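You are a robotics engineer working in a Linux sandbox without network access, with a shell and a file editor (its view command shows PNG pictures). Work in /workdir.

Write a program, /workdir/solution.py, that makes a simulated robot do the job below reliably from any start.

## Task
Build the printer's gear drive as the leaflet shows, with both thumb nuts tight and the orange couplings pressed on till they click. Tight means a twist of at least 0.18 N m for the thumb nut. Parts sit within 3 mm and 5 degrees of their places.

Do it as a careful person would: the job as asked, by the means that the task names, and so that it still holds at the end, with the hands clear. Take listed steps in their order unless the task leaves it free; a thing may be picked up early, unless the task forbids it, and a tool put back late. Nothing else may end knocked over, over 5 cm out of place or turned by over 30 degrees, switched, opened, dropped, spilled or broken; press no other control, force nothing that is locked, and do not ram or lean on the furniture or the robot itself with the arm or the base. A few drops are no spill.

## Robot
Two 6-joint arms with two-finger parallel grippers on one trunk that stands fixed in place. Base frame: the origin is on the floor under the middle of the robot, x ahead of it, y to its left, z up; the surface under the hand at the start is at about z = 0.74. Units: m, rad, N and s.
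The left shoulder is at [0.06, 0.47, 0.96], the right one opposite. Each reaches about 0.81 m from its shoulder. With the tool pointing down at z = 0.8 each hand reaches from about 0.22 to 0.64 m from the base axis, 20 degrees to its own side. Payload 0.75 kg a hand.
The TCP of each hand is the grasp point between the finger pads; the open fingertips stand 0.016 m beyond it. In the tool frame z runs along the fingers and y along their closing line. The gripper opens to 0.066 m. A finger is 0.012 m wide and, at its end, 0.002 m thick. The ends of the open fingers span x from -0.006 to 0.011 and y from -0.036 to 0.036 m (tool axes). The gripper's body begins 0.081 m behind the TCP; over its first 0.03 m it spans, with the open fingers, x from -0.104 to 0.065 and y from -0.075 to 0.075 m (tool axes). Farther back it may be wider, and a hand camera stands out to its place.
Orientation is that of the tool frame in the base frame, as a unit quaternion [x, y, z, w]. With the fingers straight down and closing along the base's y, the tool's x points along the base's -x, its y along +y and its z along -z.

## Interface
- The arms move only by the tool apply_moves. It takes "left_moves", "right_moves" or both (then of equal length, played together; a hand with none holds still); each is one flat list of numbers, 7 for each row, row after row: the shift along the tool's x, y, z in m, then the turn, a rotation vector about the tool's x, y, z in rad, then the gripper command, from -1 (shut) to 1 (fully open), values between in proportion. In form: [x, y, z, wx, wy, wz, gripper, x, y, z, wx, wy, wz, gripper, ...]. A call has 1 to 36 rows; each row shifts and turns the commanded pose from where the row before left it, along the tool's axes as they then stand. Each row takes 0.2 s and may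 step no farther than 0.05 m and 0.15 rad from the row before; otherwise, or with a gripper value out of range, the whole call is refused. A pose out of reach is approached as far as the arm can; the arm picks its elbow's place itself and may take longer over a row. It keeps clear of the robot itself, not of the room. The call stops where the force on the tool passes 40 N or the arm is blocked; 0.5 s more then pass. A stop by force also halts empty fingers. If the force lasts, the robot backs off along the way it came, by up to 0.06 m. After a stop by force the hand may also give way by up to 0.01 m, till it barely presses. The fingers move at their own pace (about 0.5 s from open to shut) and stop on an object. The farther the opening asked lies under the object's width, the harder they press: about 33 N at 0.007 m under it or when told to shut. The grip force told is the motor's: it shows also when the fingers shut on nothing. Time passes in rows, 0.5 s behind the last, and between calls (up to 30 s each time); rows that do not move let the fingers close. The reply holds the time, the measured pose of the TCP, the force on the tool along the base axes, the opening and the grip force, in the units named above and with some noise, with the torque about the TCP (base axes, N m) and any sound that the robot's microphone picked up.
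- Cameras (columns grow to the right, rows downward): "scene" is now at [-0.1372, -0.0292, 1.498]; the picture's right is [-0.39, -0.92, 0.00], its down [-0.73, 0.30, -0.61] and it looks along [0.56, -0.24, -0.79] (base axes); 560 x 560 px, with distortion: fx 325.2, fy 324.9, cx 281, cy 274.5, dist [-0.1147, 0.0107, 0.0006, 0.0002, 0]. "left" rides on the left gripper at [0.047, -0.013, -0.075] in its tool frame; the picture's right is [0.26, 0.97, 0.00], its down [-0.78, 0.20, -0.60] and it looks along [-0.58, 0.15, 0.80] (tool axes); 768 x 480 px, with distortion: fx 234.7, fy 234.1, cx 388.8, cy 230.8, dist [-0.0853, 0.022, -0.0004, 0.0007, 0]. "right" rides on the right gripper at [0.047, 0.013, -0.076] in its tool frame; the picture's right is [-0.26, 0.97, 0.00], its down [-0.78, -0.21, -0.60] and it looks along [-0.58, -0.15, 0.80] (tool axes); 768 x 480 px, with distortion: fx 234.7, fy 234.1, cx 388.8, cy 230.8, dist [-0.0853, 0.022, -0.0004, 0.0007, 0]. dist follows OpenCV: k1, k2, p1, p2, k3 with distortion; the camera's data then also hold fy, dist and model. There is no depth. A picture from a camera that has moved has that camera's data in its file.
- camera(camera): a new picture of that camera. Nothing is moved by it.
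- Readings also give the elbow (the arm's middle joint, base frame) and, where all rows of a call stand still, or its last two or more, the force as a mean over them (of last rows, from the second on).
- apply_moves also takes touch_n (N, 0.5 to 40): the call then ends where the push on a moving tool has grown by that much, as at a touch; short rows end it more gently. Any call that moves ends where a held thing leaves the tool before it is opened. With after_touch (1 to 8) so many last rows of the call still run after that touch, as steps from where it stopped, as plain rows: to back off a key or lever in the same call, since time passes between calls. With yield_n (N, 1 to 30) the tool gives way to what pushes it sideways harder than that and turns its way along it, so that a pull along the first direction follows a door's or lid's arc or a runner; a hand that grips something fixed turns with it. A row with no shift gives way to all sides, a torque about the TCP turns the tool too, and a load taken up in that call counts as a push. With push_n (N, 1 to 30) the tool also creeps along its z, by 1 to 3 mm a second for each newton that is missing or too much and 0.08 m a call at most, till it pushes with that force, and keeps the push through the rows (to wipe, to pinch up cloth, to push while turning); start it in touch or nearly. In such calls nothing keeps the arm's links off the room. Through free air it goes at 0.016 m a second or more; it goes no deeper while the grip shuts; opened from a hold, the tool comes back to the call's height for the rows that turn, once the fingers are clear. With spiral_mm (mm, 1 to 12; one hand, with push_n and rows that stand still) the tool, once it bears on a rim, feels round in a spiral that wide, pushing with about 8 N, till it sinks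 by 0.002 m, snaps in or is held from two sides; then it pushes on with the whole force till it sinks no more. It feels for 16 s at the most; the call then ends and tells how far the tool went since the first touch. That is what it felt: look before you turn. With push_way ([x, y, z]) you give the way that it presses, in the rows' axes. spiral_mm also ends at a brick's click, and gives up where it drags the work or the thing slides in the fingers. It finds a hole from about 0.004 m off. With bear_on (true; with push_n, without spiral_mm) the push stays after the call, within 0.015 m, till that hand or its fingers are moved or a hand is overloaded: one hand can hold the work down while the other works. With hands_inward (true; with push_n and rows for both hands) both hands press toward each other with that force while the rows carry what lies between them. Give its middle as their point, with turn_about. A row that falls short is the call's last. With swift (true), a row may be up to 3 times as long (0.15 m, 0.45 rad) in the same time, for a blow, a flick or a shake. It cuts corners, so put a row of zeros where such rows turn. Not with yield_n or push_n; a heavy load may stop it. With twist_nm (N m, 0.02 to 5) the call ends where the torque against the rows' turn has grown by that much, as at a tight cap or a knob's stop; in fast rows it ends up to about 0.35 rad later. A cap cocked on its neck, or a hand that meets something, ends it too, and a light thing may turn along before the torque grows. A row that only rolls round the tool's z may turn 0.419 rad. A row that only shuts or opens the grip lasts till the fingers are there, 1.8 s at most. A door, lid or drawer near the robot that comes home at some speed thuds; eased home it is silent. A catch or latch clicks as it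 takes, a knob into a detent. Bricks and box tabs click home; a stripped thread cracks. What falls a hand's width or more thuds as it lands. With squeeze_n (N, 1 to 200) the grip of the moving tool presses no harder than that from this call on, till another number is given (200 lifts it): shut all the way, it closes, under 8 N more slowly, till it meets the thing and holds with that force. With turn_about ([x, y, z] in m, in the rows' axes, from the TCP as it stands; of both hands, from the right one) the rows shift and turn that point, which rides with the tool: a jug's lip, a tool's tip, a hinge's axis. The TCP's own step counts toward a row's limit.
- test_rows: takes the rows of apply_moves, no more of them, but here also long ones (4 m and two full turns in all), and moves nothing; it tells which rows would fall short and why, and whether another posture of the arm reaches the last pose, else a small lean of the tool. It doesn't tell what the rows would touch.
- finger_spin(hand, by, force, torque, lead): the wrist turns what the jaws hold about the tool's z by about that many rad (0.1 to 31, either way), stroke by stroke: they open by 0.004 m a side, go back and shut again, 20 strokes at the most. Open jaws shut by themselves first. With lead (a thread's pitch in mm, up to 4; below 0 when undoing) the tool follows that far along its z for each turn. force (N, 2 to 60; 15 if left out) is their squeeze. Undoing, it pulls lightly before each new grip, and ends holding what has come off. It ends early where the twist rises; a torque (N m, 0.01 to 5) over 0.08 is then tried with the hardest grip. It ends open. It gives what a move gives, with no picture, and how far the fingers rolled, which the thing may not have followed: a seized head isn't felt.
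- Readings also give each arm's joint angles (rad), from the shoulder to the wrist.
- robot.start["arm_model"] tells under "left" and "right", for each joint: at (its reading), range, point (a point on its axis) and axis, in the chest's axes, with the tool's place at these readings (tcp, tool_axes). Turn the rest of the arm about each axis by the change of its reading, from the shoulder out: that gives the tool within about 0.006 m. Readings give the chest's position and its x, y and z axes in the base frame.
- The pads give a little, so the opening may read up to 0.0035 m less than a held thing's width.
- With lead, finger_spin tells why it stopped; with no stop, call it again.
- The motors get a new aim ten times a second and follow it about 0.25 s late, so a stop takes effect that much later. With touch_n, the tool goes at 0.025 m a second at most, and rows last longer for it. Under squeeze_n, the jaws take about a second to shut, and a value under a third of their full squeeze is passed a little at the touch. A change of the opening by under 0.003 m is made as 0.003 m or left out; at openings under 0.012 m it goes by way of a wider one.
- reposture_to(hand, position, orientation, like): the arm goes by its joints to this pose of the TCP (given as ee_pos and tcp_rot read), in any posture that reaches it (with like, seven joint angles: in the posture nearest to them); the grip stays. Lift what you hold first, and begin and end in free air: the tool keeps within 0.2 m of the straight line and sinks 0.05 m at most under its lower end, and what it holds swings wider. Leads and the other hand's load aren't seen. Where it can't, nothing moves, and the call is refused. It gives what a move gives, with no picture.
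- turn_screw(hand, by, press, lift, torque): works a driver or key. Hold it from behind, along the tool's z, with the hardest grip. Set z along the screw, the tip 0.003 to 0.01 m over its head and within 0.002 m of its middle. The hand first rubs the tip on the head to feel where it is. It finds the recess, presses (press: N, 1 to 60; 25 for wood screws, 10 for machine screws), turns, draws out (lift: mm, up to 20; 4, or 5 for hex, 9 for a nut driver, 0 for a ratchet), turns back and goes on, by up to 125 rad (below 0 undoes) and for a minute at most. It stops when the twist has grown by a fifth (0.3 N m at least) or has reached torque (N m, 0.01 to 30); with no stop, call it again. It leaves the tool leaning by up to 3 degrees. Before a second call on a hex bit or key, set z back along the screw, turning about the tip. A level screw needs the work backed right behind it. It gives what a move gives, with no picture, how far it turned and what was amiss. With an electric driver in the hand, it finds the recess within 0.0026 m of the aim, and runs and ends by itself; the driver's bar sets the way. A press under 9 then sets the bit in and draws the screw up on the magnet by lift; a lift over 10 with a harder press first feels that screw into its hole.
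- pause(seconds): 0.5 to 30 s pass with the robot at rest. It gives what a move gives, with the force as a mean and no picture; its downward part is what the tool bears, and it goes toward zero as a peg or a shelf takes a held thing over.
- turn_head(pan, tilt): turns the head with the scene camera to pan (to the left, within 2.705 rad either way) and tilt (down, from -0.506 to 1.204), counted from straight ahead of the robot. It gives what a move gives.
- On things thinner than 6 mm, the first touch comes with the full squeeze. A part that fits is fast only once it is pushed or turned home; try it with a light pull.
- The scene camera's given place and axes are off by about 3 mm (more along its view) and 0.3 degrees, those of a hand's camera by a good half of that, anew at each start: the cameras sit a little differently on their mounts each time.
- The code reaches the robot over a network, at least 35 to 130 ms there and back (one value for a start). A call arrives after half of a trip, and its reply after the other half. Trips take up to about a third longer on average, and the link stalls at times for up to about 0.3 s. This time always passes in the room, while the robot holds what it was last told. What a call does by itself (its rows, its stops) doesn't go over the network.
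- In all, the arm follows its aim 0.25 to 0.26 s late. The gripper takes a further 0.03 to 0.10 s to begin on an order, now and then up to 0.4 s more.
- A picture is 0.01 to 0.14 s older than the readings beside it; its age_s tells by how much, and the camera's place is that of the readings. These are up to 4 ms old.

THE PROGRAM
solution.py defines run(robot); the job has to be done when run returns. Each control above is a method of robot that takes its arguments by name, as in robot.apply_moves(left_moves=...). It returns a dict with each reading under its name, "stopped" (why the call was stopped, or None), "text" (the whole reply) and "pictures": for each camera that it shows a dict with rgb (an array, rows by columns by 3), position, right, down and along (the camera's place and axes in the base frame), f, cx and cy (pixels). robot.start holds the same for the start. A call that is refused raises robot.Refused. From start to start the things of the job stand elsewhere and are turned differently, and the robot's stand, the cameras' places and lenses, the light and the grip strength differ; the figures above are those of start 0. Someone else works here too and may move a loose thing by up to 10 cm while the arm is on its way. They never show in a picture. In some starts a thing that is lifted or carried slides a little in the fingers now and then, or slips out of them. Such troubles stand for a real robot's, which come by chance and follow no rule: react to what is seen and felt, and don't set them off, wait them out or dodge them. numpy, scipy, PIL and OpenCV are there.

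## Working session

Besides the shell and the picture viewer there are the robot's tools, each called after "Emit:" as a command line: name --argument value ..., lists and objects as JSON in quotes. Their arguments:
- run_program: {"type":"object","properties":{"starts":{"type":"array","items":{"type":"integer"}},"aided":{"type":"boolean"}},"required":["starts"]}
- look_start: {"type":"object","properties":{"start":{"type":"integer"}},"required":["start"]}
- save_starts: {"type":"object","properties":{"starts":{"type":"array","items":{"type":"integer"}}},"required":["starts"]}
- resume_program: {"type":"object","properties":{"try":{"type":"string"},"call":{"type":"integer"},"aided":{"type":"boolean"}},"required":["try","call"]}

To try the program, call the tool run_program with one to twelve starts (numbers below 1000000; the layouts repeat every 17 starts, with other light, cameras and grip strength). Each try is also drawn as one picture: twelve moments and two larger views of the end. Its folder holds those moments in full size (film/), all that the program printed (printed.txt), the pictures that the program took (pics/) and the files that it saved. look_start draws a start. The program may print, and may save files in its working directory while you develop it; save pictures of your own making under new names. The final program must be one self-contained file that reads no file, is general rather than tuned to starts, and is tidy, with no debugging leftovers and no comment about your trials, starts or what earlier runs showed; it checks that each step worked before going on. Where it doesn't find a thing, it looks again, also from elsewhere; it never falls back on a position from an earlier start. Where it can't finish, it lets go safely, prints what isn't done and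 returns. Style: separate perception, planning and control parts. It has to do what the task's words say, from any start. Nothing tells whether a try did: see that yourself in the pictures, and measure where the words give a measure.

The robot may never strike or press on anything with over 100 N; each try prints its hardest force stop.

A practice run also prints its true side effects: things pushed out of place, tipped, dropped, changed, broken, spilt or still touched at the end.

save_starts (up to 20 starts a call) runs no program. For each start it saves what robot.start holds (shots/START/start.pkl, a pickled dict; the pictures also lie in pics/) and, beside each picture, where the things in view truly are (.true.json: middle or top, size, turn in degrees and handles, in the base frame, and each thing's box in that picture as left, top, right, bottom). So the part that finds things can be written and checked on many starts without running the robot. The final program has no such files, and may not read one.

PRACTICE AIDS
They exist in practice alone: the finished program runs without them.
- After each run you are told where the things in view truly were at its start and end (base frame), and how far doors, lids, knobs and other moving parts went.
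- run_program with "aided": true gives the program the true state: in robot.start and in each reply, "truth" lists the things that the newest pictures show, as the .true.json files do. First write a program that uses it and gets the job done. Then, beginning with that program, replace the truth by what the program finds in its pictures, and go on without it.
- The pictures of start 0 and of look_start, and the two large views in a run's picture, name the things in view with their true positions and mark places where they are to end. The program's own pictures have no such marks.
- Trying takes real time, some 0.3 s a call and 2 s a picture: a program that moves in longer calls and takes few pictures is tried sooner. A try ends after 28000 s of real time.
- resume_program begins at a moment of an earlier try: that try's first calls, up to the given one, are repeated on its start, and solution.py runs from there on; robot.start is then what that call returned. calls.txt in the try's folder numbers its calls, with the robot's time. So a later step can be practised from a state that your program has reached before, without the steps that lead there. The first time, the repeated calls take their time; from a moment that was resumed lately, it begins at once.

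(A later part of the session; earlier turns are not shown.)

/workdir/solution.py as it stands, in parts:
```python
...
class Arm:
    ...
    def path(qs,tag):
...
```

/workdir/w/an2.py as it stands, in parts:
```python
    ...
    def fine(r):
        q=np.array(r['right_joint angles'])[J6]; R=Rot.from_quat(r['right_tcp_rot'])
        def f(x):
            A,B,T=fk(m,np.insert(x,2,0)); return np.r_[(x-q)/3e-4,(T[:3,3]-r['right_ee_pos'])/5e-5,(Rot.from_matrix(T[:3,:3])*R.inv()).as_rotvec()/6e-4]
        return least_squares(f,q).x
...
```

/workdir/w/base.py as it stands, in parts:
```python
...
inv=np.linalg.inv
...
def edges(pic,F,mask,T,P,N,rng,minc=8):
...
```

View /workdir/w/a.png

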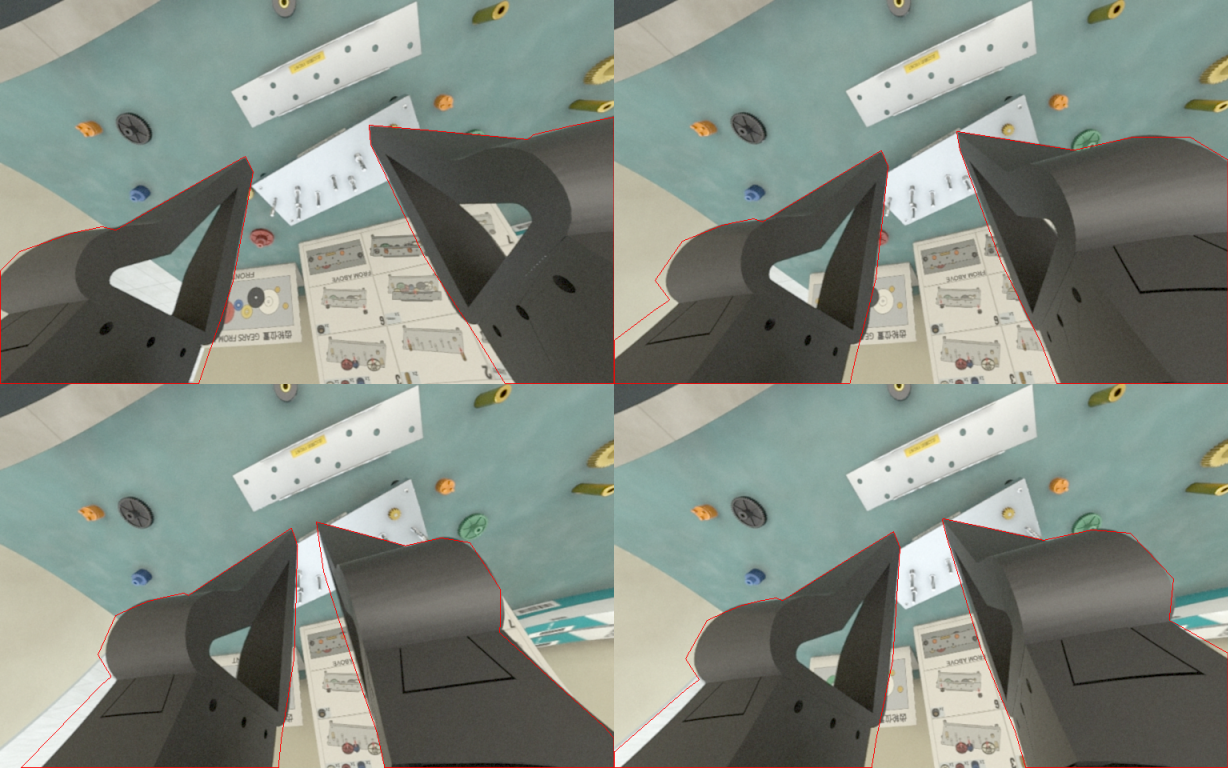

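```bash
mkdir -p /workdir/src; cd /workdir; cat > src/10_head.py <<'E'
"""Assembles the printer's gear drive as its leaflet shows.

The file has five parts: geometry helpers, the models of the work and the hand,
perception, planning and control. The job itself, step by step, is at the end.
"""
from dataclasses import dataclass, field

import cv2
import numpy as np
from scipy.ndimage import map_coordinates
from scipy.optimize import least_squares
from scipy.spatial.transform import Rotation

MM = 0.001
DEG = np.pi / 180
UP = np.array([0.0, 0.0, 1.0])


class Trouble(Exception):
    """A step did not work out; the message says what was seen or felt."""
E
cat > src/20_geometry.py <<'E'
# =============================================================================
# Geometry: poses are 4 x 4 matrices, twists are [shift, rotation vector]
# =============================================================================

def unit(vector):
    return vector / np.linalg.norm(vector, axis=-1, keepdims=True)


def wrap(angle):
    return (angle + np.pi) % (2 * np.pi) - np.pi


def rotation(rotvec):
    return cv2.Rodrigues(np.array(rotvec, float))[0]


def make_pose(position=(0, 0, 0), axes=None):
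    pose = np.eye(4)
    pose[:3, 3] = position
    if axes is not None:
        pose[:3, :3] = axes
    return pose


def nearest_rotation(matrix):
    u, _, vt = np.linalg.svd(np.array(matrix, float))
    return u @ vt


def level_pose(x, y, z, yaw=0.0):
    return make_pose((x, y, z), rotation(UP * yaw))


def yaw_of(pose):
    return np.arctan2(pose[1, 0], pose[0, 0])


def from_twist(twist):
    return make_pose(twist[:3], rotation(twist[3:]))


def to_twist(pose):
    return np.r_[pose[:3, 3], Rotation.from_matrix(pose[:3, :3]).as_rotvec()]


def inverse(pose):
    return make_pose(-pose[:3, :3].T @ pose[:3, 3], pose[:3, :3].T)


def transform(pose, points):
    return np.asarray(points, float) @ pose[:3, :3].T + pose[:3, 3]


def shifted(pose, shift):
    return make_pose(pose[:3, 3] + shift, pose[:3, :3])


def raised(pose, height):
    return shifted(pose, UP * height)


def at_height(pose, z):
    return raised(pose, z - pose[2, 3])


def turn_about(point, rotvec):
    axes = rotation(rotvec)
    return make_pose(point - axes @ point, axes)


def turn_between(source, target):
    """The shortest rotation vector that takes one unit vector to another."""
    normal = np.cross(source, target)
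    size = np.linalg.norm(normal)
    return normal if size < 1e-9 else normal / size * np.arctan2(size, source @ target)


def blend(start, end, share):
    turn = to_twist(inverse(start) @ end)[3:]
    return make_pose(start[:3, 3] + share * (end[:3, 3] - start[:3, 3]),
                     start[:3, :3] @ rotation(share * turn))


def circle(count):
    angles = np.arange(count) * 2 * np.pi / count
    return np.c_[np.cos(angles), np.sin(angles), np.zeros(count)]


def box_corners(xs, ys, zs):
    return np.array([(x, y, z) for x in xs for y in ys for z in zs], float)


class Chain:
    """The kinematics of one arm, from the model that the robot tells."""

    JOINTS = [0, 1, 3, 4, 5, 6]

    def __init__(self, model, chest):
        self.rest = np.array(model["at"])[self.JOINTS]
        self.limits = np.array(model["range"])[self.JOINTS]
        self.axes = unit(np.array(model["axis"])[self.JOINTS]) @ chest[:3, :3].T
        self.points = transform(chest, np.array(model["point"])[self.JOINTS])
        self.tool = chest @ make_pose(model["tcp"], nearest_rotation(np.transpose(model["tool_axes"])))
        self.shoulder = self.points[1]
        self.span = np.linalg.norm(self.points[[2, 4]] - self.points[[1, 2]], axis=1).sum()
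        self.hand_length = np.linalg.norm(self.tool[:3, 3] - self.points[4])

    def forward(self, joints):
        """The tool's pose, and its Jacobian in base axes."""
        pose, axes, points = np.eye(4), [], []
        for axis, point, angle in zip(self.axes, self.points, joints - self.rest):
            axes.append(pose[:3, :3] @ axis)
            points.append(transform(pose, point))
            pose = pose @ turn_about(point, axis * angle)
        pose = pose @ self.tool
        return pose, np.hstack([np.cross(axes, pose[:3, 3] - points), axes]).T

    def pose(self, joints):
        return self.forward(joints)[0]

    def solve(self, target, joints):
        """The joint angles near the given ones that reach the target, or come nearest to it."""
        joints = np.array(joints, float)
        for _ in range(40):
            pose, jacobian = self.forward(joints)
            miss = np.r_[target[:3, 3] - pose[:3, 3],
                         Rotation.from_matrix(target[:3, :3] @ pose[:3, :3].T).as_rotvec()]
            if np.abs(miss).max() < 1e-5:
                break
            step = np.linalg.solve(jacobian.T @ jacobian + 1e-5 * np.eye(6), jacobian.T @ miss)
            joints += step / max(1.0, np.abs(step).max() / 0.3)
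        return joints
E
cat > src/30_model.py <<'E'
# =============================================================================
# Models: the hand, and the drive as the leaflet shows it
# =============================================================================

TABLE_Z = 0.74
FULL_OPENING = 0.066
FINGERTIP_Z = 15.6 * MM

# The finger's edge as the hand's camera sees it: down its front, along its end and up its back.
# The y of these points counts outward from the finger's pad.
FINGER_EDGE = np.array([(15.85, 18.86, -22), (9.02, 0.2, 15.57), (-0.79, -0.27, 14.44), (-12.66, 3.06, -18)]) * MM
FINGER_PIECES = [piece * MM for piece in (
    np.vstack([box_corners((-1, 9), (0, 0.3), (15.6,)), box_corners((-20, 18.4), (3.5, 26.4), (-38,))]),
    np.array([(18.6 + 9.6 * x, y, -51.3 + 9.6 * z) for x, z, _ in circle(8) for y in (10, 26)]),
    np.vstack([box_corners((-20, 15), (4, 24), (-38,)), box_corners((-24, 22), (7, 24), (-62,))]),
    box_corners((-24, 22), (7, 25), (-62, -78)))]

# The plate's frame: the middle of its top face, x along it, y to the back.
PLATE_Z = TABLE_Z + 34 * MM
PLATE_HALF = np.array([130, 55]) * MM
PINION = np.array([-92, -22.5, 9]) * MM
E
cat > src/40_view.py <<'E'
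# =============================================================================
# Perception: pictures, edges and the fitting of models to them
# =============================================================================

class View:
    """A picture of a hand's camera. Its pose is that of the camera in the room."""

    _ray_maps = {}

    def __init__(self, picture):
        self.rgb = np.ascontiguousarray(picture["rgb"])
        self.focal = np.array([picture["f"], picture.get("fy", picture["f"])])
        self.centre = np.array([picture["cx"], picture["cy"]])
        self.distortion = np.array(picture.get("dist", np.zeros(5)), float)
        axes = nearest_rotation(np.transpose([picture["right"], picture["down"], picture["along"]]))
        self.read_pose = make_pose(picture["position"], axes)
        self.pose = self.read_pose
        self.tool = None
        self.joints = None
        self.smooth = cv2.GaussianBlur(self.rgb.astype(np.float32), (0, 0), 0.7)
        self.hidden = np.zeros(self.rgb.shape[:2], bool)

    def project(self, points):
        """The pixels of points that are given in the camera's frame."""
        depth = np.maximum(points[..., 2:], np.linalg.norm(points[..., :2], axis=-1, keepdims=True) / 2.4)
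        x, y = np.moveaxis(points[..., :2] / np.maximum(depth, 1e-6), -1, 0)
        k1, k2, p1, p2, k3 = self.distortion
        r2 = x * x + y * y
        radial = 1 + r2 * (k1 + r2 * (k2 + r2 * k3))
        bent = np.stack([x * radial + 2 * p1 * x * y + p2 * (r2 + 2 * x * x),
                         y * radial + p1 * (r2 + 2 * y * y) + 2 * p2 * x * y], axis=-1)
        return bent * self.focal + self.centre

    def pixels_of(self, points):
        """The pixels of points that are given in the room's frame."""
        return self.project(transform(inverse(self.pose), points))

    def rays(self, pixels):
        matrix = np.array([[self.focal[0], 0, self.centre[0]], [0, self.focal[1], self.centre[1]], [0, 0, 1]])
        flat = cv2.undistortPointsIter(np.asarray(pixels, float).reshape(-1, 1, 2), matrix, self.distortion,
                                       None, None, (cv2.TERM_CRITERIA_COUNT, 30, 0))[:, 0]
        return np.c_[flat, np.ones(len(flat))]

    def on_level(self, pixels, z):
        """Where the pixels' rays meet the level plane at that height."""
        rays = self.rays(pixels) @ self.pose[:3, :3].T
        reach = (z - self.pose[2, 3]) / np.minimum(rays[:, 2], -1e-3)
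        return self.pose[:3, 3] + rays * reach[:, None]

    @staticmethod
    def sample(image, pixels, outside=np.nan):
        where = [pixels[..., 1], pixels[..., 0]]
        if image.ndim == 2:
            return map_coordinates(image, where, order=1, cval=outside)
        return np.stack([map_coordinates(image[..., k], where, order=1, cval=outside)
                         for k in range(image.shape[2])], axis=-1)

    def blocked(self, pixels, mask=None):
        """Which of the pixels lie outside the picture, behind the fingers or under the mask."""
        mask = self.hidden if mask is None else self.hidden | mask
        column, row = np.moveaxis(np.rint(pixels).astype(int), -1, 0)
        inside = (column >= 1) & (column < mask.shape[1] - 1) & (row >= 1) & (row < mask.shape[0] - 1)
        return ~inside | mask[np.where(inside, row, 0), np.where(inside, column, 0)]

    def silhouette(self, solids, margin=0):
        """The mask of convex solids, each given by its corners in the camera's frame."""
        mask = np.zeros(self.hidden.shape, np.uint8)
        for corners in solids:
            if corners[:, 2].max() <= 0:
                continue
            if len(corners) <= 16:
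                corners = ((corners[:, None] + corners[None]) / 2).reshape(-1, 3)
            outline = cv2.convexHull(np.rint(self.project(corners) * 8).astype(np.int32))
            cv2.fillConvexPoly(mask, outline, 1, shift=3)
        if margin:
            mask = cv2.dilate(mask, cv2.getStructuringElement(cv2.MORPH_ELLIPSE, (2 * margin + 1,) * 2))
        return mask > 0


def finger_points(points, side, opening):
    """Points of one finger in the tool's frame."""
    return np.c_[points[:, 0], side * (opening / 2 + points[:, 1]), points[:, 2]]


def finger_solids(opening):
    return [finger_points(piece, side, opening) for side in (-1, 1) for piece in FINGER_PIECES]


def image_normals(view, points, tangents, outward):
    """The pixels of outline points, and the outward normals of the outline there."""
    pixels = view.project(points)
    along = view.project(points + 1e-4 * tangents) - pixels
    normals = unit(np.c_[along[:, 1], -along[:, 0]] + 1e-12)
    sense = np.sign(((view.project(points + 1e-4 * outward) - pixels) * normals).sum(axis=1))
    return pixels, normals * sense[:, None]


def find_steps(view, image, pixels, normals, reach, least, mask=None):
    """Finds along each normal where the image falls most steeply. Gives the offsets and which are valid."""
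    offsets = np.arange(-reach - 1.5, reach + 1.51, 0.5)
    probes = pixels[:, None] + offsets[None, :, None] * normals[:, None]
    profiles = view.sample(image, probes)
    profiles[view.blocked(probes, mask)] = np.nan
    fall = np.nan_to_num(profiles[:, :-4] - profiles[:, 4:], nan=-1.0)
    best = np.clip(fall.argmax(axis=1), 1, fall.shape[1] - 2)
    before, peak, after = (fall[np.arange(len(best)), best + k] for k in (-1, 0, 1))
    valid = (peak > least) & (peak >= before) & (peak >= after) & (before > 0) & (after > 0)
    fraction = 0.25 * (before - after) / np.minimum(before - 2 * peak + after, -1e-6)
    return offsets[best + 2] + np.where(valid, fraction, 0), valid


@dataclass
class Fit:
    """A model's pose in the camera's frame, and how well the picture bears it out."""
    pose: np.ndarray
    information: np.ndarray
    inliers: int
    expected: int

    @property
    def support(self):
        return self.inliers / max(self.expected, 1)


def solve_pose(view, pose, points, targets, normals, prior, prior_information, tolerance, noise):
    """Moves the pose till the model's points lie on the found edges. Twists count in the model's frame."""
    information, misses = np.zeros((6, 6)), np.zeros(len(points))
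    for _ in range(6):
        seen = transform(pose, points)
        pixels = view.project(seen)
        misses = ((pixels - targets) * normals).sum(axis=1)
        slopes = np.stack([((view.project(seen + 1e-5 * axis) - pixels) * normals).sum(axis=1) / 1e-5
                           for axis in pose[:3, :3].T], axis=1)
        jacobian = np.hstack([slopes, np.cross(points, slopes)])
        weights = 1 / (1 + (misses / tolerance) ** 2) ** 2 / noise ** 2
        information = jacobian.T @ (weights[:, None] * jacobian)
        pull = jacobian.T @ (weights * misses) + prior_information @ to_twist(inverse(prior) @ pose)
        pose = pose @ from_twist(-np.linalg.solve(information + prior_information, pull))
    return pose, information, misses


def fit_outline(view, image, outline, guess, prior_information, reaches, least, mask=None, noise=0.7, prior=None):
    """Fits a model to the places where the image falls off outward, from coarse to fine.

    outline(pose) gives the model's edge points with their tangents and outward directions."""
    prior = guess if prior is None else prior
    fit = Fit(guess, np.zeros((6, 6)), 0, 0)
    for reach in reaches:
        points, tangents, outward = outline(fit.pose)
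        axes = fit.pose[:3, :3].T
        pixels, normals = image_normals(view, transform(fit.pose, points), tangents @ axes, outward @ axes)
        in_sight = ~view.blocked(pixels, mask)
        if in_sight.sum() < 6:
            return Fit(fit.pose, np.zeros((6, 6)), 0, int(in_sight.sum()))
        points, pixels, normals = points[in_sight], pixels[in_sight], normals[in_sight]
        offsets, valid = find_steps(view, image, pixels, normals, reach, least, mask)
        targets = pixels + offsets[:, None] * normals
        pose, information, misses = solve_pose(view, fit.pose, points[valid], targets[valid], normals[valid],
                                               prior, prior_information, max(0.8, reach / 2), noise)
        fit = Fit(pose, information, int((np.abs(misses) < 0.9).sum()), len(points))
    return fit


def spread_information(shift, turn):
    """The information matrix of independent errors of these sizes, each a number or one for each axis."""
    return np.diag(1 / np.r_[np.broadcast_to(shift, 3), np.broadcast_to(turn, 3)] ** 2)


def locate_fingers(views, mount, opening):
    """The camera's true pose in the tool's frame, from the fingers' edges in pictures of the open hand."""
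    view = views[0]
    grey = np.median([np.log(v.smooth.mean(axis=2) + 8) for v in views], axis=0)
    shares = np.linspace(0.1, 0.85, 12)[:, None]
    points, tangents, outward = [], [], []
    for side in (-1, 1):
        corners = finger_points(FINGER_EDGE, side, opening)
        for start, end in zip(corners, corners[1:]):
            points.append(start + shares * (end - start))
            tangents.append(np.tile(unit(end - start), (len(shares), 1)))
            outward.append(unit(points[-1] - corners.mean(axis=0)))
    edge = [np.vstack(rows) for rows in (points, tangents, outward)]
    tool = inverse(mount)
    pixels, normals = image_normals(view, transform(tool, edge[0]), *(rows @ tool[:3, :3].T for rows in edge[1:]))

    def contrast(shift):
        moved = view.project(transform(tool, edge[0] + shift))
        step = view.sample(grey, moved + 2 * normals) - view.sample(grey, moved - 2 * normals)
        return np.clip(step, -0.5, 0.5).sum()

    steps = np.arange(-6, 6.1, 1.0) * MM
    guess = tool @ make_pose(max(box_corners(steps, steps, steps[::3]), key=contrast))
    fit = fit_outline(view, -grey, lambda pose: edge, guess, spread_information(3 * MM, 1e-5), (3, 2, 2), 0.08,
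                      prior=tool)
    return inverse(fit.pose), fit.support


def rectangle_outline(half, z=0.0, step=2 * MM):
    points, outward = [], []
    for axis in (0, 1):
        for side in (-1, 1):
            for place in np.arange(step - half[1 - axis], half[1 - axis] - step / 2, step):
                point, normal = np.array([place, place, z]), np.zeros(3)
                point[axis], normal[axis] = side * half[axis], side
                points.append(point)
                outward.append(normal)
    return np.array(points), np.cross(UP, outward), np.array(outward)


PLATE_OUTLINE = rectangle_outline(PLATE_HALF)


def fit_plate(view, guess, prior_information, reaches, mask=None):
    """The plate's pose in the camera's frame. Its bare metal stands out from the mat by its red."""
    return fit_outline(view, view.smooth[..., 0], lambda pose: PLATE_OUTLINE, guess, prior_information,
                       reaches, 6, mask)
E
cat > src/45_calibration.py <<'E'
class Calibration:
    """How an arm truly stands, against its readings: an offset for each joint, and the camera's mount."""

    JOINT_SPREAD = np.array([1.2, 0.5, 0.7, 3.0, 3.0, 1.5]) * DEG
    MOUNT_SPREAD = 0.15 * DEG
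    REPEATABILITY = np.diag(np.r_[[0.5 * MM] * 3, [0.12 * DEG] * 3] ** 2)

    def __init__(self, chain, mount):
        self.chain = chain
        self.told_mount = mount
        self.finger_mount = mount
        self.mount = mount
        self.offsets = np.zeros(6)
        self.spread = self.JOINT_SPREAD
        self.sightings = []

    def tool_pose(self, joints):
        return self.chain.pose(joints + self.offsets)

    def place(self, view):
        view.tool = self.tool_pose(view.joints)
        view.pose = view.tool @ self.mount

    def _turned_mount(self, turn):
        """The mount, turned about the fingertips so that they keep their place in the picture."""
        return turn_about(UP * FINGERTIP_Z, turn) @ self.finger_mount

    def learn(self, view, fit, plate, plate_spread):
        """Takes one more sighting of the plate into account, and gives the plate's best pose."""
        covariance = np.linalg.inv(fit.information + spread_information(0.1, 1.0)) + self.REPEATABILITY
        self.sightings.append((view.joints, fit.pose, np.linalg.cholesky(np.linalg.inv(covariance)).T))
        spread = np.r_[self.JOINT_SPREAD, [self.MOUNT_SPREAD] * 3, plate_spread]

        def unpack(values):
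            values = values * spread
            return values[:6], self._turned_mount(values[6:9]), plate @ level_pose(*values[9:11], 0, values[11])

        def misses(values):
            offsets, mount, place = unpack(values)
            rows = [whiten @ to_twist(inverse(self.chain.pose(joints + offsets) @ mount @ seen) @ place)
                    for joints, seen, whiten in self.sightings]
            return np.r_[np.ravel(rows), values]

        result = least_squares(misses, np.r_[self.offsets / self.JOINT_SPREAD, np.zeros(6)], max_nfev=8)
        self.offsets, self.mount, place = unpack(result.x)
        self.spread = (np.sqrt(np.diag(np.linalg.inv(result.jac.T @ result.jac))) * spread)[:6]
        return place
E
cat > src/70_arm.py <<'E'
# =============================================================================
# Control: one arm with its gripper and camera
# =============================================================================

class Arm:
    """Moves one arm to true poses in the room, in spite of its soft joints and the offsets in its readings."""

    ROW_TURN = 0.12
    MAX_ROWS = 36
    # How far the aim of each joint has to lead it before the joint gives way to friction.
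    SLACK = np.array([2.5, 13.0, 5.0, 2.5, 2.5, 2.0]) * 1e-3

    def __init__(self, robot, side):
        self.robot, self.side = robot, side
        self.reading = robot.start
        chest = make_pose(self.reading["chest position"], nearest_rotation(np.transpose(self.reading["chest axes"])))
        self.chain = Chain(self.reading["arm_model"][side], chest)
        self.joints = self._read_joints()
        mount = inverse(self.chain.pose(self.joints)) @ View(self.reading["pictures"][side]).read_pose
        self.calibration = Calibration(self.chain, mount)
        self.aim = self.chain.pose(self.joints)
        self.lead = np.zeros(6)
        self.grip = 1.0
        self.sounds = ""

    # ---- readings

    def _read_joints(self):
        """The joint angles, made finer by the tool's position, which is told more exactly."""
        joints = np.array(self.reading[self.side + "_joint angles"])[Chain.JOINTS]
        pose, jacobian = self.chain.forward(joints)
        miss = np.array(self.reading[self.side + "_ee_pos"]) - pose[:3, 3]
        rows = jacobian[:3]
        return joints + rows.T @ np.linalg.solve(rows @ rows.T + 0.01 * np.eye(3), miss)

    @property
    def pose(self):
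        return self.calibration.tool_pose(self.joints)

    @property
    def opening(self):
        return self.reading[self.side + "_width"]

    @property
    def force(self):
        return np.array(self.reading[self.side + "_wrist_force"])

    def _take(self, reading):
        self.reading = reading
        self.joints = self._read_joints()
        return reading

    def view_of(self, picture):
        view = View(picture)
        view.joints = self.chain.solve(view.read_pose @ inverse(self.calibration.told_mount), self.joints)
        self.calibration.place(view)
        tool = inverse(self.calibration.mount)
        view.hidden = view.silhouette([transform(tool, solid) for solid in finger_solids(self.opening)], 3)
        return view

    def look(self):
        view = self.view_of(self.robot.camera(camera=self.side)["pictures"][self.side])
        self.joints = view.joints
        return view

    # ---- motion

    def _send(self, aims, grips=None, **options):
        """Runs rows that take the aim through the given poses, which count in the readings' frame."""
        grips = [self.grip] * len(aims) if grips is None else grips
        for first in range(0, len(aims), self.MAX_ROWS):
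            rows = []
            for aim, grip in list(zip(aims, grips))[first:first + self.MAX_ROWS]:
                rows += [*to_twist(inverse(self.aim) @ aim), grip]
                self.aim, self.grip = aim, grip
            self._take(self.robot.apply_moves(**{self.side + "_moves": [float(x) for x in rows]}, **options))
            if self.reading["stopped"] or "push_n" in options:
                self._lose_aim()
                break
        return self.reading["stopped"]

    def _lose_aim(self):
        """After a call that chose its own end, the aim is taken to lie where the tool is."""
        self.aim = self.chain.pose(self.joints)
        self.lead = np.zeros(6)

    def _steps(self, start, end, step):
        change = to_twist(inverse(start) @ end)
        count = max(np.linalg.norm(change[:3]) / step, np.linalg.norm(change[3:]) / self.ROW_TURN)
        count = max(1, int(np.ceil(count - 1e-6)))
        return [blend(start, end, (k + 1) / count) for k in range(count)]

    def _joints_for(self, pose, near):
        offsets = self.calibration.offsets
        return self.chain.solve(pose, near + offsets) - offsets

    def move(self, *poses, step=0.035, rest=0, opening=None, **options):
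        """Goes through the poses in straight lines, leading each joint by its slack."""
        if opening is not None:
            self.grip = float(np.clip(2 * opening / FULL_OPENING - 1, -1, 1))
        bias = self.chain.solve(self.aim, self.joints) - self.joints - self.lead
        fade = options.pop("fade", False)
        aims, start, joints = [], self.pose, self.joints
        for pose in poses:
            for waypoint in self._steps(start, pose, step):
                following = self._joints_for(waypoint, joints)
                self.lead = np.clip(self.lead + 12 * (following - joints), -self.SLACK, self.SLACK)
                joints = following
                aims += self._steps((aims or [self.aim])[-1], self.chain.pose(joints + self.lead + bias), 0.049)
            start = pose
        return self._send(aims + aims[-1:] * rest, **options)

    def settle(self, pose, tolerance=0.7 * MM, height_tolerance=1.0 * MM, tries=4):
        """Creeps up on a pose close by till the tool's readings agree with it."""
        for _ in range(tries):
            miss = pose[:3, 3] - self.pose[:3, 3]
            if np.linalg.norm(miss[:2]) < tolerance and abs(miss[2]) < height_tolerance:
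                return True
            self.move(pose)
        return False

    def set_opening(self, opening, **options):
        self.grip = float(np.clip(2 * opening / FULL_OPENING - 1, -1, 1))
        return self._send([self.aim], **options)
E
cat > w/build.py <<'E'
import glob,sys
parts=[open(f).read().strip('\n') for f in sorted(glob.glob('/workdir/src/*.py'))]
lib='\n\n\n'.join(parts)+'\n'
open('/workdir/w/lib.py','w').write(lib)
extra=''.join('\n\n'+open(f).read() for f in sys.argv[1:])
open('/workdir/solution.py','w').write(lib+extra)
compile(lib+extra,'solution.py','exec')
E
cat > w/dev.py <<'E'
import pickle, builtins, time, traceback
np.set_printoptions(precision=2,suppress=True,linewidth=200)
_f=open('out.txt','w')
def print(*a): builtins.print(*a,file=_f,flush=True)
LOG=[]
def keep(tag,arm,view,**kw):
    LOG.append(dict(tag=tag,side=arm.side,rgb=view.rgb,read_pose=view.read_pose,pose=view.pose,tool=view.tool,joints=view.joints,opening=arm.opening,mount=arm.calibration.mount,**kw)); return view
def dump(**kw): pickle.dump((kw,LOG),open('log.pkl','wb'))
DOWN=np.diag([-1.,1,-1])
def tool_at(x,y,z,yaw=0,lean=0,roll=0): return make_pose((x,y,z),rotation(UP*yaw*DEG)@rotation([0,-lean*DEG,0])@rotation([roll*DEG,0,0])@DOWN)
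def truth(robot,name): return [t for t in robot.start['truth'] if t['name']==name]
def devcal(robot,a):
    t=truth(robot,'drive plate')[0]; plate=level_pose(*t['centre'][:2],PLATE_Z,t['yaw']*DEG); x,y=t['centre'][:2]
    views=[]
    for p in [tool_at(x,y,0.95,15),tool_at(x-.04,y,0.90,-45),tool_at(x-.02,y+.03,0.89,80),tool_at(x+.03,y,0.93,15,-15),tool_at(x-.08,y,0.88,15,25),tool_at(x-.03,y-.03,0.90,40,0,20)]:
        a.move(p,rest=2); views.append(a.look())
    m,sup=locate_fingers(views,a.calibration.told_mount,a.opening); a.calibration.mount=a.calibration.finger_mount=m
    print('mount',(m[:3,3]-a.calibration.told_mount[:3,3])*1e3,sup)
    for i,v in enumerate(views):
        a.calibration.place(v)
        f=fit_plate(v,inverse(v.pose)@plate,spread_information(.05,.3),(30,15,8,4,2,2) if i==0 else (12,6,3,2,2))
        plate=a.calibration.learn(v,f,plate,[.02,.02,.1]); a.calibration.place(v)
        print('cal',f.inliers,f.expected,a.calibration.offsets/DEG,a.calibration.spread/DEG,plate[:2,3]*1e3,yaw_of(plate)/DEG,to_twist(inverse(v.pose@f.pose)@plate)*1e3)
    return plate
E
cat > w/e1.py <<'E'
def run(robot):
    a=Arm(robot,'right'); b=Arm(robot,'left')
    plate=devcal(robot,a)
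    def go(p,tag,**kw):
        a.move(p,rest=2); e=(a.pose[:3,3]-p[:3,3])*1e3; print(tag,'err',e,a.reading['stopped']); keep(tag,a,a.look(),**kw)
    base=yaw_of(plate)/DEG+90
    for px in(-.1,-.05,0,.05,.1):
        x,y,_=transform(plate,[px,-.03,0]); go(tool_at(x,y,0.85,base,20),'pins')
    for yw,px in((-70,-.12),(-70,-.04),(-70,.05),(90,.11),(90,.02),(90,-.07)):
        x,y,_=transform(plate,[px,0,0]); go(tool_at(x,y,0.85,base+yw,0),'pins')
    a.move(tool_at(.4,-.3,.9))
    for t in robot.start['truth']:
        x,y,z=t['centre']
        if t['size'][0]<.06 and np.hypot(x-.06,y+.47)<.56 and x>.24:
            a.move(at_height(a.pose,.87),tool_at(x,y,.87))
            go(tool_at(x,y,.80),t['name'],truth=t); go(tool_at(x-.02,y,.795,0,22),t['name'],truth=t)
    t=truth(robot,'gear cover')[0]; x,y,_=t['centre']; a.move(at_height(a.pose,.87),tool_at(x,y,.87))
    for dy,yw,z in((0,10,.87),(.06,90,.83),(-.03,90,.82),(-.05,-80,.83),(.04,-80,.82),(0,10,.82)): go(tool_at(x+.02*(yw==10),y+dy,z,yw),'cover',truth=t)
    a.move(tool_at(.33,-.16,.98)); b.move(tool_at(.33,.06,1.0,-90,45),rest=2); keep('grip',b,b.look(),other=a.pose)
    a.move(tool_at(.33,-.16,.98,90),rest=2); keep('grip',b,b.look(),other=a.pose)
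    robot.camera(camera='scene')
    dump(plate=plate,pic={k:v for k,v in robot.start['pictures']['right'].items() if k!='rgb'})
E
python3 w/build.py w/dev.py w/e1.py; python3 - <<'E'
import sys,pickle,time; sys.path.insert(0,'/workdir/w')
from lib import *
np.set_printoptions(precision=2,suppress=True,linewidth=200)
class R: pass
for i in range(17):
    r=R(); r.start=pickle.load(open(f'/workdir/shots/{i}/start.pkl','rb')); o=[]
    for s in('left','right'):
        a=Arm(r,s); t=time.time(); m,sup=locate_fingers([View(r.start['pictures'][s])],a.calibration.mount,a.opening); o.append(((m[:3,3]-a.calibration.mount[:3,3])*1e3,round(sup,2)))
    print(i,*o[0],*o[1],round(time.time()-t,2))
E
```

```text
0 [ 0.61 -0.37 -1.43] 1.0 [-1.18  1.7   2.15] 1.0 0.06
1 [ 1.96 -0.83 -1.67] 0.99 [ 0.35 -0.35 -0.76] 0.94 0.06
2 [ 1.01  0.11 -2.38] 1.0 [-0.88  0.98 -0.48] 0.99 0.06
3 [ 2.38 -0.36 -2.19] 0.97 [ 1.04  1.73 -0.71] 1.0 0.06
4 [1.41 1.09 0.61] 0.83 [-1.45  0.92 -0.61] 0.99 0.06
5 [-1.23  2.97  0.47] 0.97 [ 2.46  1.68 -3.66] 1.0 0.06
6 [ 0.81 -0.27 -0.99] 0.97 [-0.54  0.74 -1.42] 1.0 0.06
7 [ 0.1  -0.59 -0.5 ] 1.0 [ 0.01 -1.8   1.63] 1.0 0.06
8 [-1.08  0.85  1.61] 1.0 [ 2.5   1.43 -4.19] 0.96 0.06
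9 [ 1.08 -0.77 -3.24] 0.99 [-2.4  -0.32 -0.86] 0.99 0.06
10 [-1.97 -0.36  2.14] 1.0 [ 0.49  0.78 -2.71] 0.97 0.06
11 [-1.4   2.81  2.63] 1.0 [-1.07  2.27  0.68] 0.89 0.06
12 [-1.31  1.84  1.09] 0.97 [ 2.96 -0.17 -2.38] 0.93 0.06
13 [-0.36  0.08  2.52] 0.88 [ 2.59 -0.18 -2.54] 0.92 0.06
14 [ 3.84 -0.41 -2.49] 1.0 [-1.45 -0.33  3.91] 0.97 0.06
15 [ 0.54  1.19 -0.09] 0.99 [ 0.13 -0.72 -2.1 ] 0.93 0.06
16 [-0.74  0.04  0.33] 0.99 [ 0.67  3.16 -0.44] 0.97 0.06
```

```bash
cd /workdir && ls && ls src w runs && wc -l src/*.py w/*.py && cat src/10_head.py src/20_geometry.py src/30_model.py
```

```text
pics
runs
shots
solution.py
src
start0
w
runs:
002_start0
003_start0
003_start11
004_start0
004_start11
005_start0
005_start11

src:
10_head.py
20_geometry.py
30_model.py
40_view.py
45_calibration.py
70_arm.py

w:
003_start0.fit
003_start0.png
003_start11.fit
003_start11.png
__pycache__
a.png
an1.py
an2.py
b.png
base.py
build.py
cal1.py
cal2.py
dev.py
e1.py
exlib.py
fing.py
fing2.py
fing3.py
geo1.py
leaf.png
lib.py
m0.png
m1.png
m2.png
mont.py
   20 src/10_head.py
  132 src/20_geometry.py
   21 src/30_model.py
  215 src/40_view.py
   47 src/45_calibration.py
  124 src/70_arm.py
   30 w/an1.py
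   24 w/an2.py
   79 w/base.py
    7 w/build.py
   23 w/cal1.py
   43 w/cal2.py
   24 w/dev.py
   22 w/e1.py
   34 w/exlib.py
   27 w/fing.py
   42 w/fing2.py
   33 w/fing3.py
   43 w/geo1.py
  569 w/lib.py
   15 w/mont.py
 1574 total
"""Assembles the printer's gear drive as its leaflet shows.

The file has five parts: geometry helpers, the models of the work and the hand,
perception, planning and control. The job itself, step by step, is at the end.
"""
from dataclasses import dataclass, field

import cv2
import numpy as np
from scipy.ndimage import map_coordinates
from scipy.optimize import least_squares
from scipy.spatial.transform import Rotation

MM = 0.001
DEG = np.pi / 180
UP = np.array([0.0, 0.0, 1.0])


class Trouble(Exception):
    """A step did not work out; the message says what was seen or felt."""
# =============================================================================
# Geometry: poses are 4 x 4 matrices, twists are [shift, rotation vector]
# =============================================================================

def unit(vector):
    return vector / np.linalg.norm(vector, axis=-1, keepdims=True)


def wrap(angle):
    return (angle + np.pi) % (2 * np.pi) - np.pi


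def rotation(rotvec):
    return cv2.Rodrigues(np.array(rotvec, float))[0]


def make_pose(position=(0, 0, 0), axes=None):
    pose = np.eye(4)
    pose[:3, 3] = position
    if axes is not None:
        pose[:3, :3] = axes
    return pose


def nearest_rotation(matrix):
    u, _, vt = np.linalg.svd(np.array(matrix, float))
    return u @ vt


def level_pose(x, y, z, yaw=0.0):
    return make_pose((x, y, z), rotation(UP * yaw))


def yaw_of(pose):
    return np.arctan2(pose[1, 0], pose[0, 0])


def from_twist(twist):
    return make_pose(twist[:3], rotation(twist[3:]))


def to_twist(pose):
    return np.r_[pose[:3, 3], Rotation.from_matrix(pose[:3, :3]).as_rotvec()]


def inverse(pose):
    return make_pose(-pose[:3, :3].T @ pose[:3, 3], pose[:3, :3].T)


def transform(pose, points):
    return np.asarray(points, float) @ pose[:3, :3].T + pose[:3, 3]


def shifted(pose, shift):
    return make_pose(pose[:3, 3] + shift, pose[:3, :3])


def raised(pose, height):
    return shifted(pose, UP * height)


def at_height(pose, z):
    return raised(pose, z - pose[2, 3])


def turn_about(point, rotvec):
    axes = rotation(rotvec)
    return make_pose(point - axes @ point, axes)


def turn_between(source, target):
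    """The shortest rotation vector that takes one unit vector to another."""
    normal = np.cross(source, target)
    size = np.linalg.norm(normal)
    return normal if size < 1e-9 else normal / size * np.arctan2(size, source @ target)


def blend(start, end, share):
    turn = to_twist(inverse(start) @ end)[3:]
    return make_pose(start[:3, 3] + share * (end[:3, 3] - start[:3, 3]),
                     start[:3, :3] @ rotation(share * turn))


def circle(count):
    angles = np.arange(count) * 2 * np.pi / count
    return np.c_[np.cos(angles), np.sin(angles), np.zeros(count)]


def box_corners(xs, ys, zs):
    return np.array([(x, y, z) for x in xs for y in ys for z in zs], float)


class Chain:
    """The kinematics of one arm, from the model that the robot tells."""

    JOINTS = [0, 1, 3, 4, 5, 6]

    def __init__(self, model, chest):
        self.rest = np.array(model["at"])[self.JOINTS]
        self.limits = np.array(model["range"])[self.JOINTS]
        self.axes = unit(np.array(model["axis"])[self.JOINTS]) @ chest[:3, :3].T
        self.points = transform(chest, np.array(model["point"])[self.JOINTS])
        self.tool = chest @ make_pose(model["tcp"], nearest_rotation(np.transpose(model["tool_axes"])))
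        self.shoulder = self.points[1]
        self.span = np.linalg.norm(self.points[[2, 4]] - self.points[[1, 2]], axis=1).sum()
        self.hand_length = np.linalg.norm(self.tool[:3, 3] - self.points[4])

    def forward(self, joints):
        """The tool's pose, and its Jacobian in base axes."""
        pose, axes, points = np.eye(4), [], []
        for axis, point, angle in zip(self.axes, self.points, joints - self.rest):
            axes.append(pose[:3, :3] @ axis)
            points.append(transform(pose, point))
            pose = pose @ turn_about(point, axis * angle)
        pose = pose @ self.tool
        return pose, np.hstack([np.cross(axes, pose[:3, 3] - points), axes]).T

    def pose(self, joints):
        return self.forward(joints)[0]

    def solve(self, target, joints):
        """The joint angles near the given ones that reach the target, or come nearest to it."""
        joints = np.array(joints, float)
        for _ in range(40):
            pose, jacobian = self.forward(joints)
            miss = np.r_[target[:3, 3] - pose[:3, 3],
                         Rotation.from_matrix(target[:3, :3] @ pose[:3, :3].T).as_rotvec()]
            if np.abs(miss).max() < 1e-5:
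                break
            step = np.linalg.solve(jacobian.T @ jacobian + 1e-5 * np.eye(6), jacobian.T @ miss)
            joints += step / max(1.0, np.abs(step).max() / 0.3)
        return joints
# =============================================================================
# Models: the hand, and the drive as the leaflet shows it
# =============================================================================

TABLE_Z = 0.74
FULL_OPENING = 0.066
FINGERTIP_Z = 15.6 * MM

# The finger's edge as the hand's camera sees it: down its front, along its end and up its back.
# The y of these points counts outward from the finger's pad.
FINGER_EDGE = np.array([(15.85, 18.86, -22), (9.02, 0.2, 15.57), (-0.79, -0.27, 14.44), (-12.66, 3.06, -18)]) * MM
FINGER_PIECES = [piece * MM for piece in (
    np.vstack([box_corners((-1, 9), (0, 0.3), (15.6,)), box_corners((-20, 18.4), (3.5, 26.4), (-38,))]),
    np.array([(18.6 + 9.6 * x, y, -51.3 + 9.6 * z) for x, z, _ in circle(8) for y in (10, 26)]),
    np.vstack([box_corners((-20, 15), (4, 24), (-38,)), box_corners((-24, 22), (7, 24), (-62,))]),
    box_corners((-24, 22), (7, 25), (-62, -78)))]

# The plate's frame: the middle of its top face, x along it, y to the back.
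PLATE_Z = TABLE_Z + 34 * MM
PLATE_HALF = np.array([130, 55]) * MM
PINION = np.array([-92, -22.5, 9]) * MM
```

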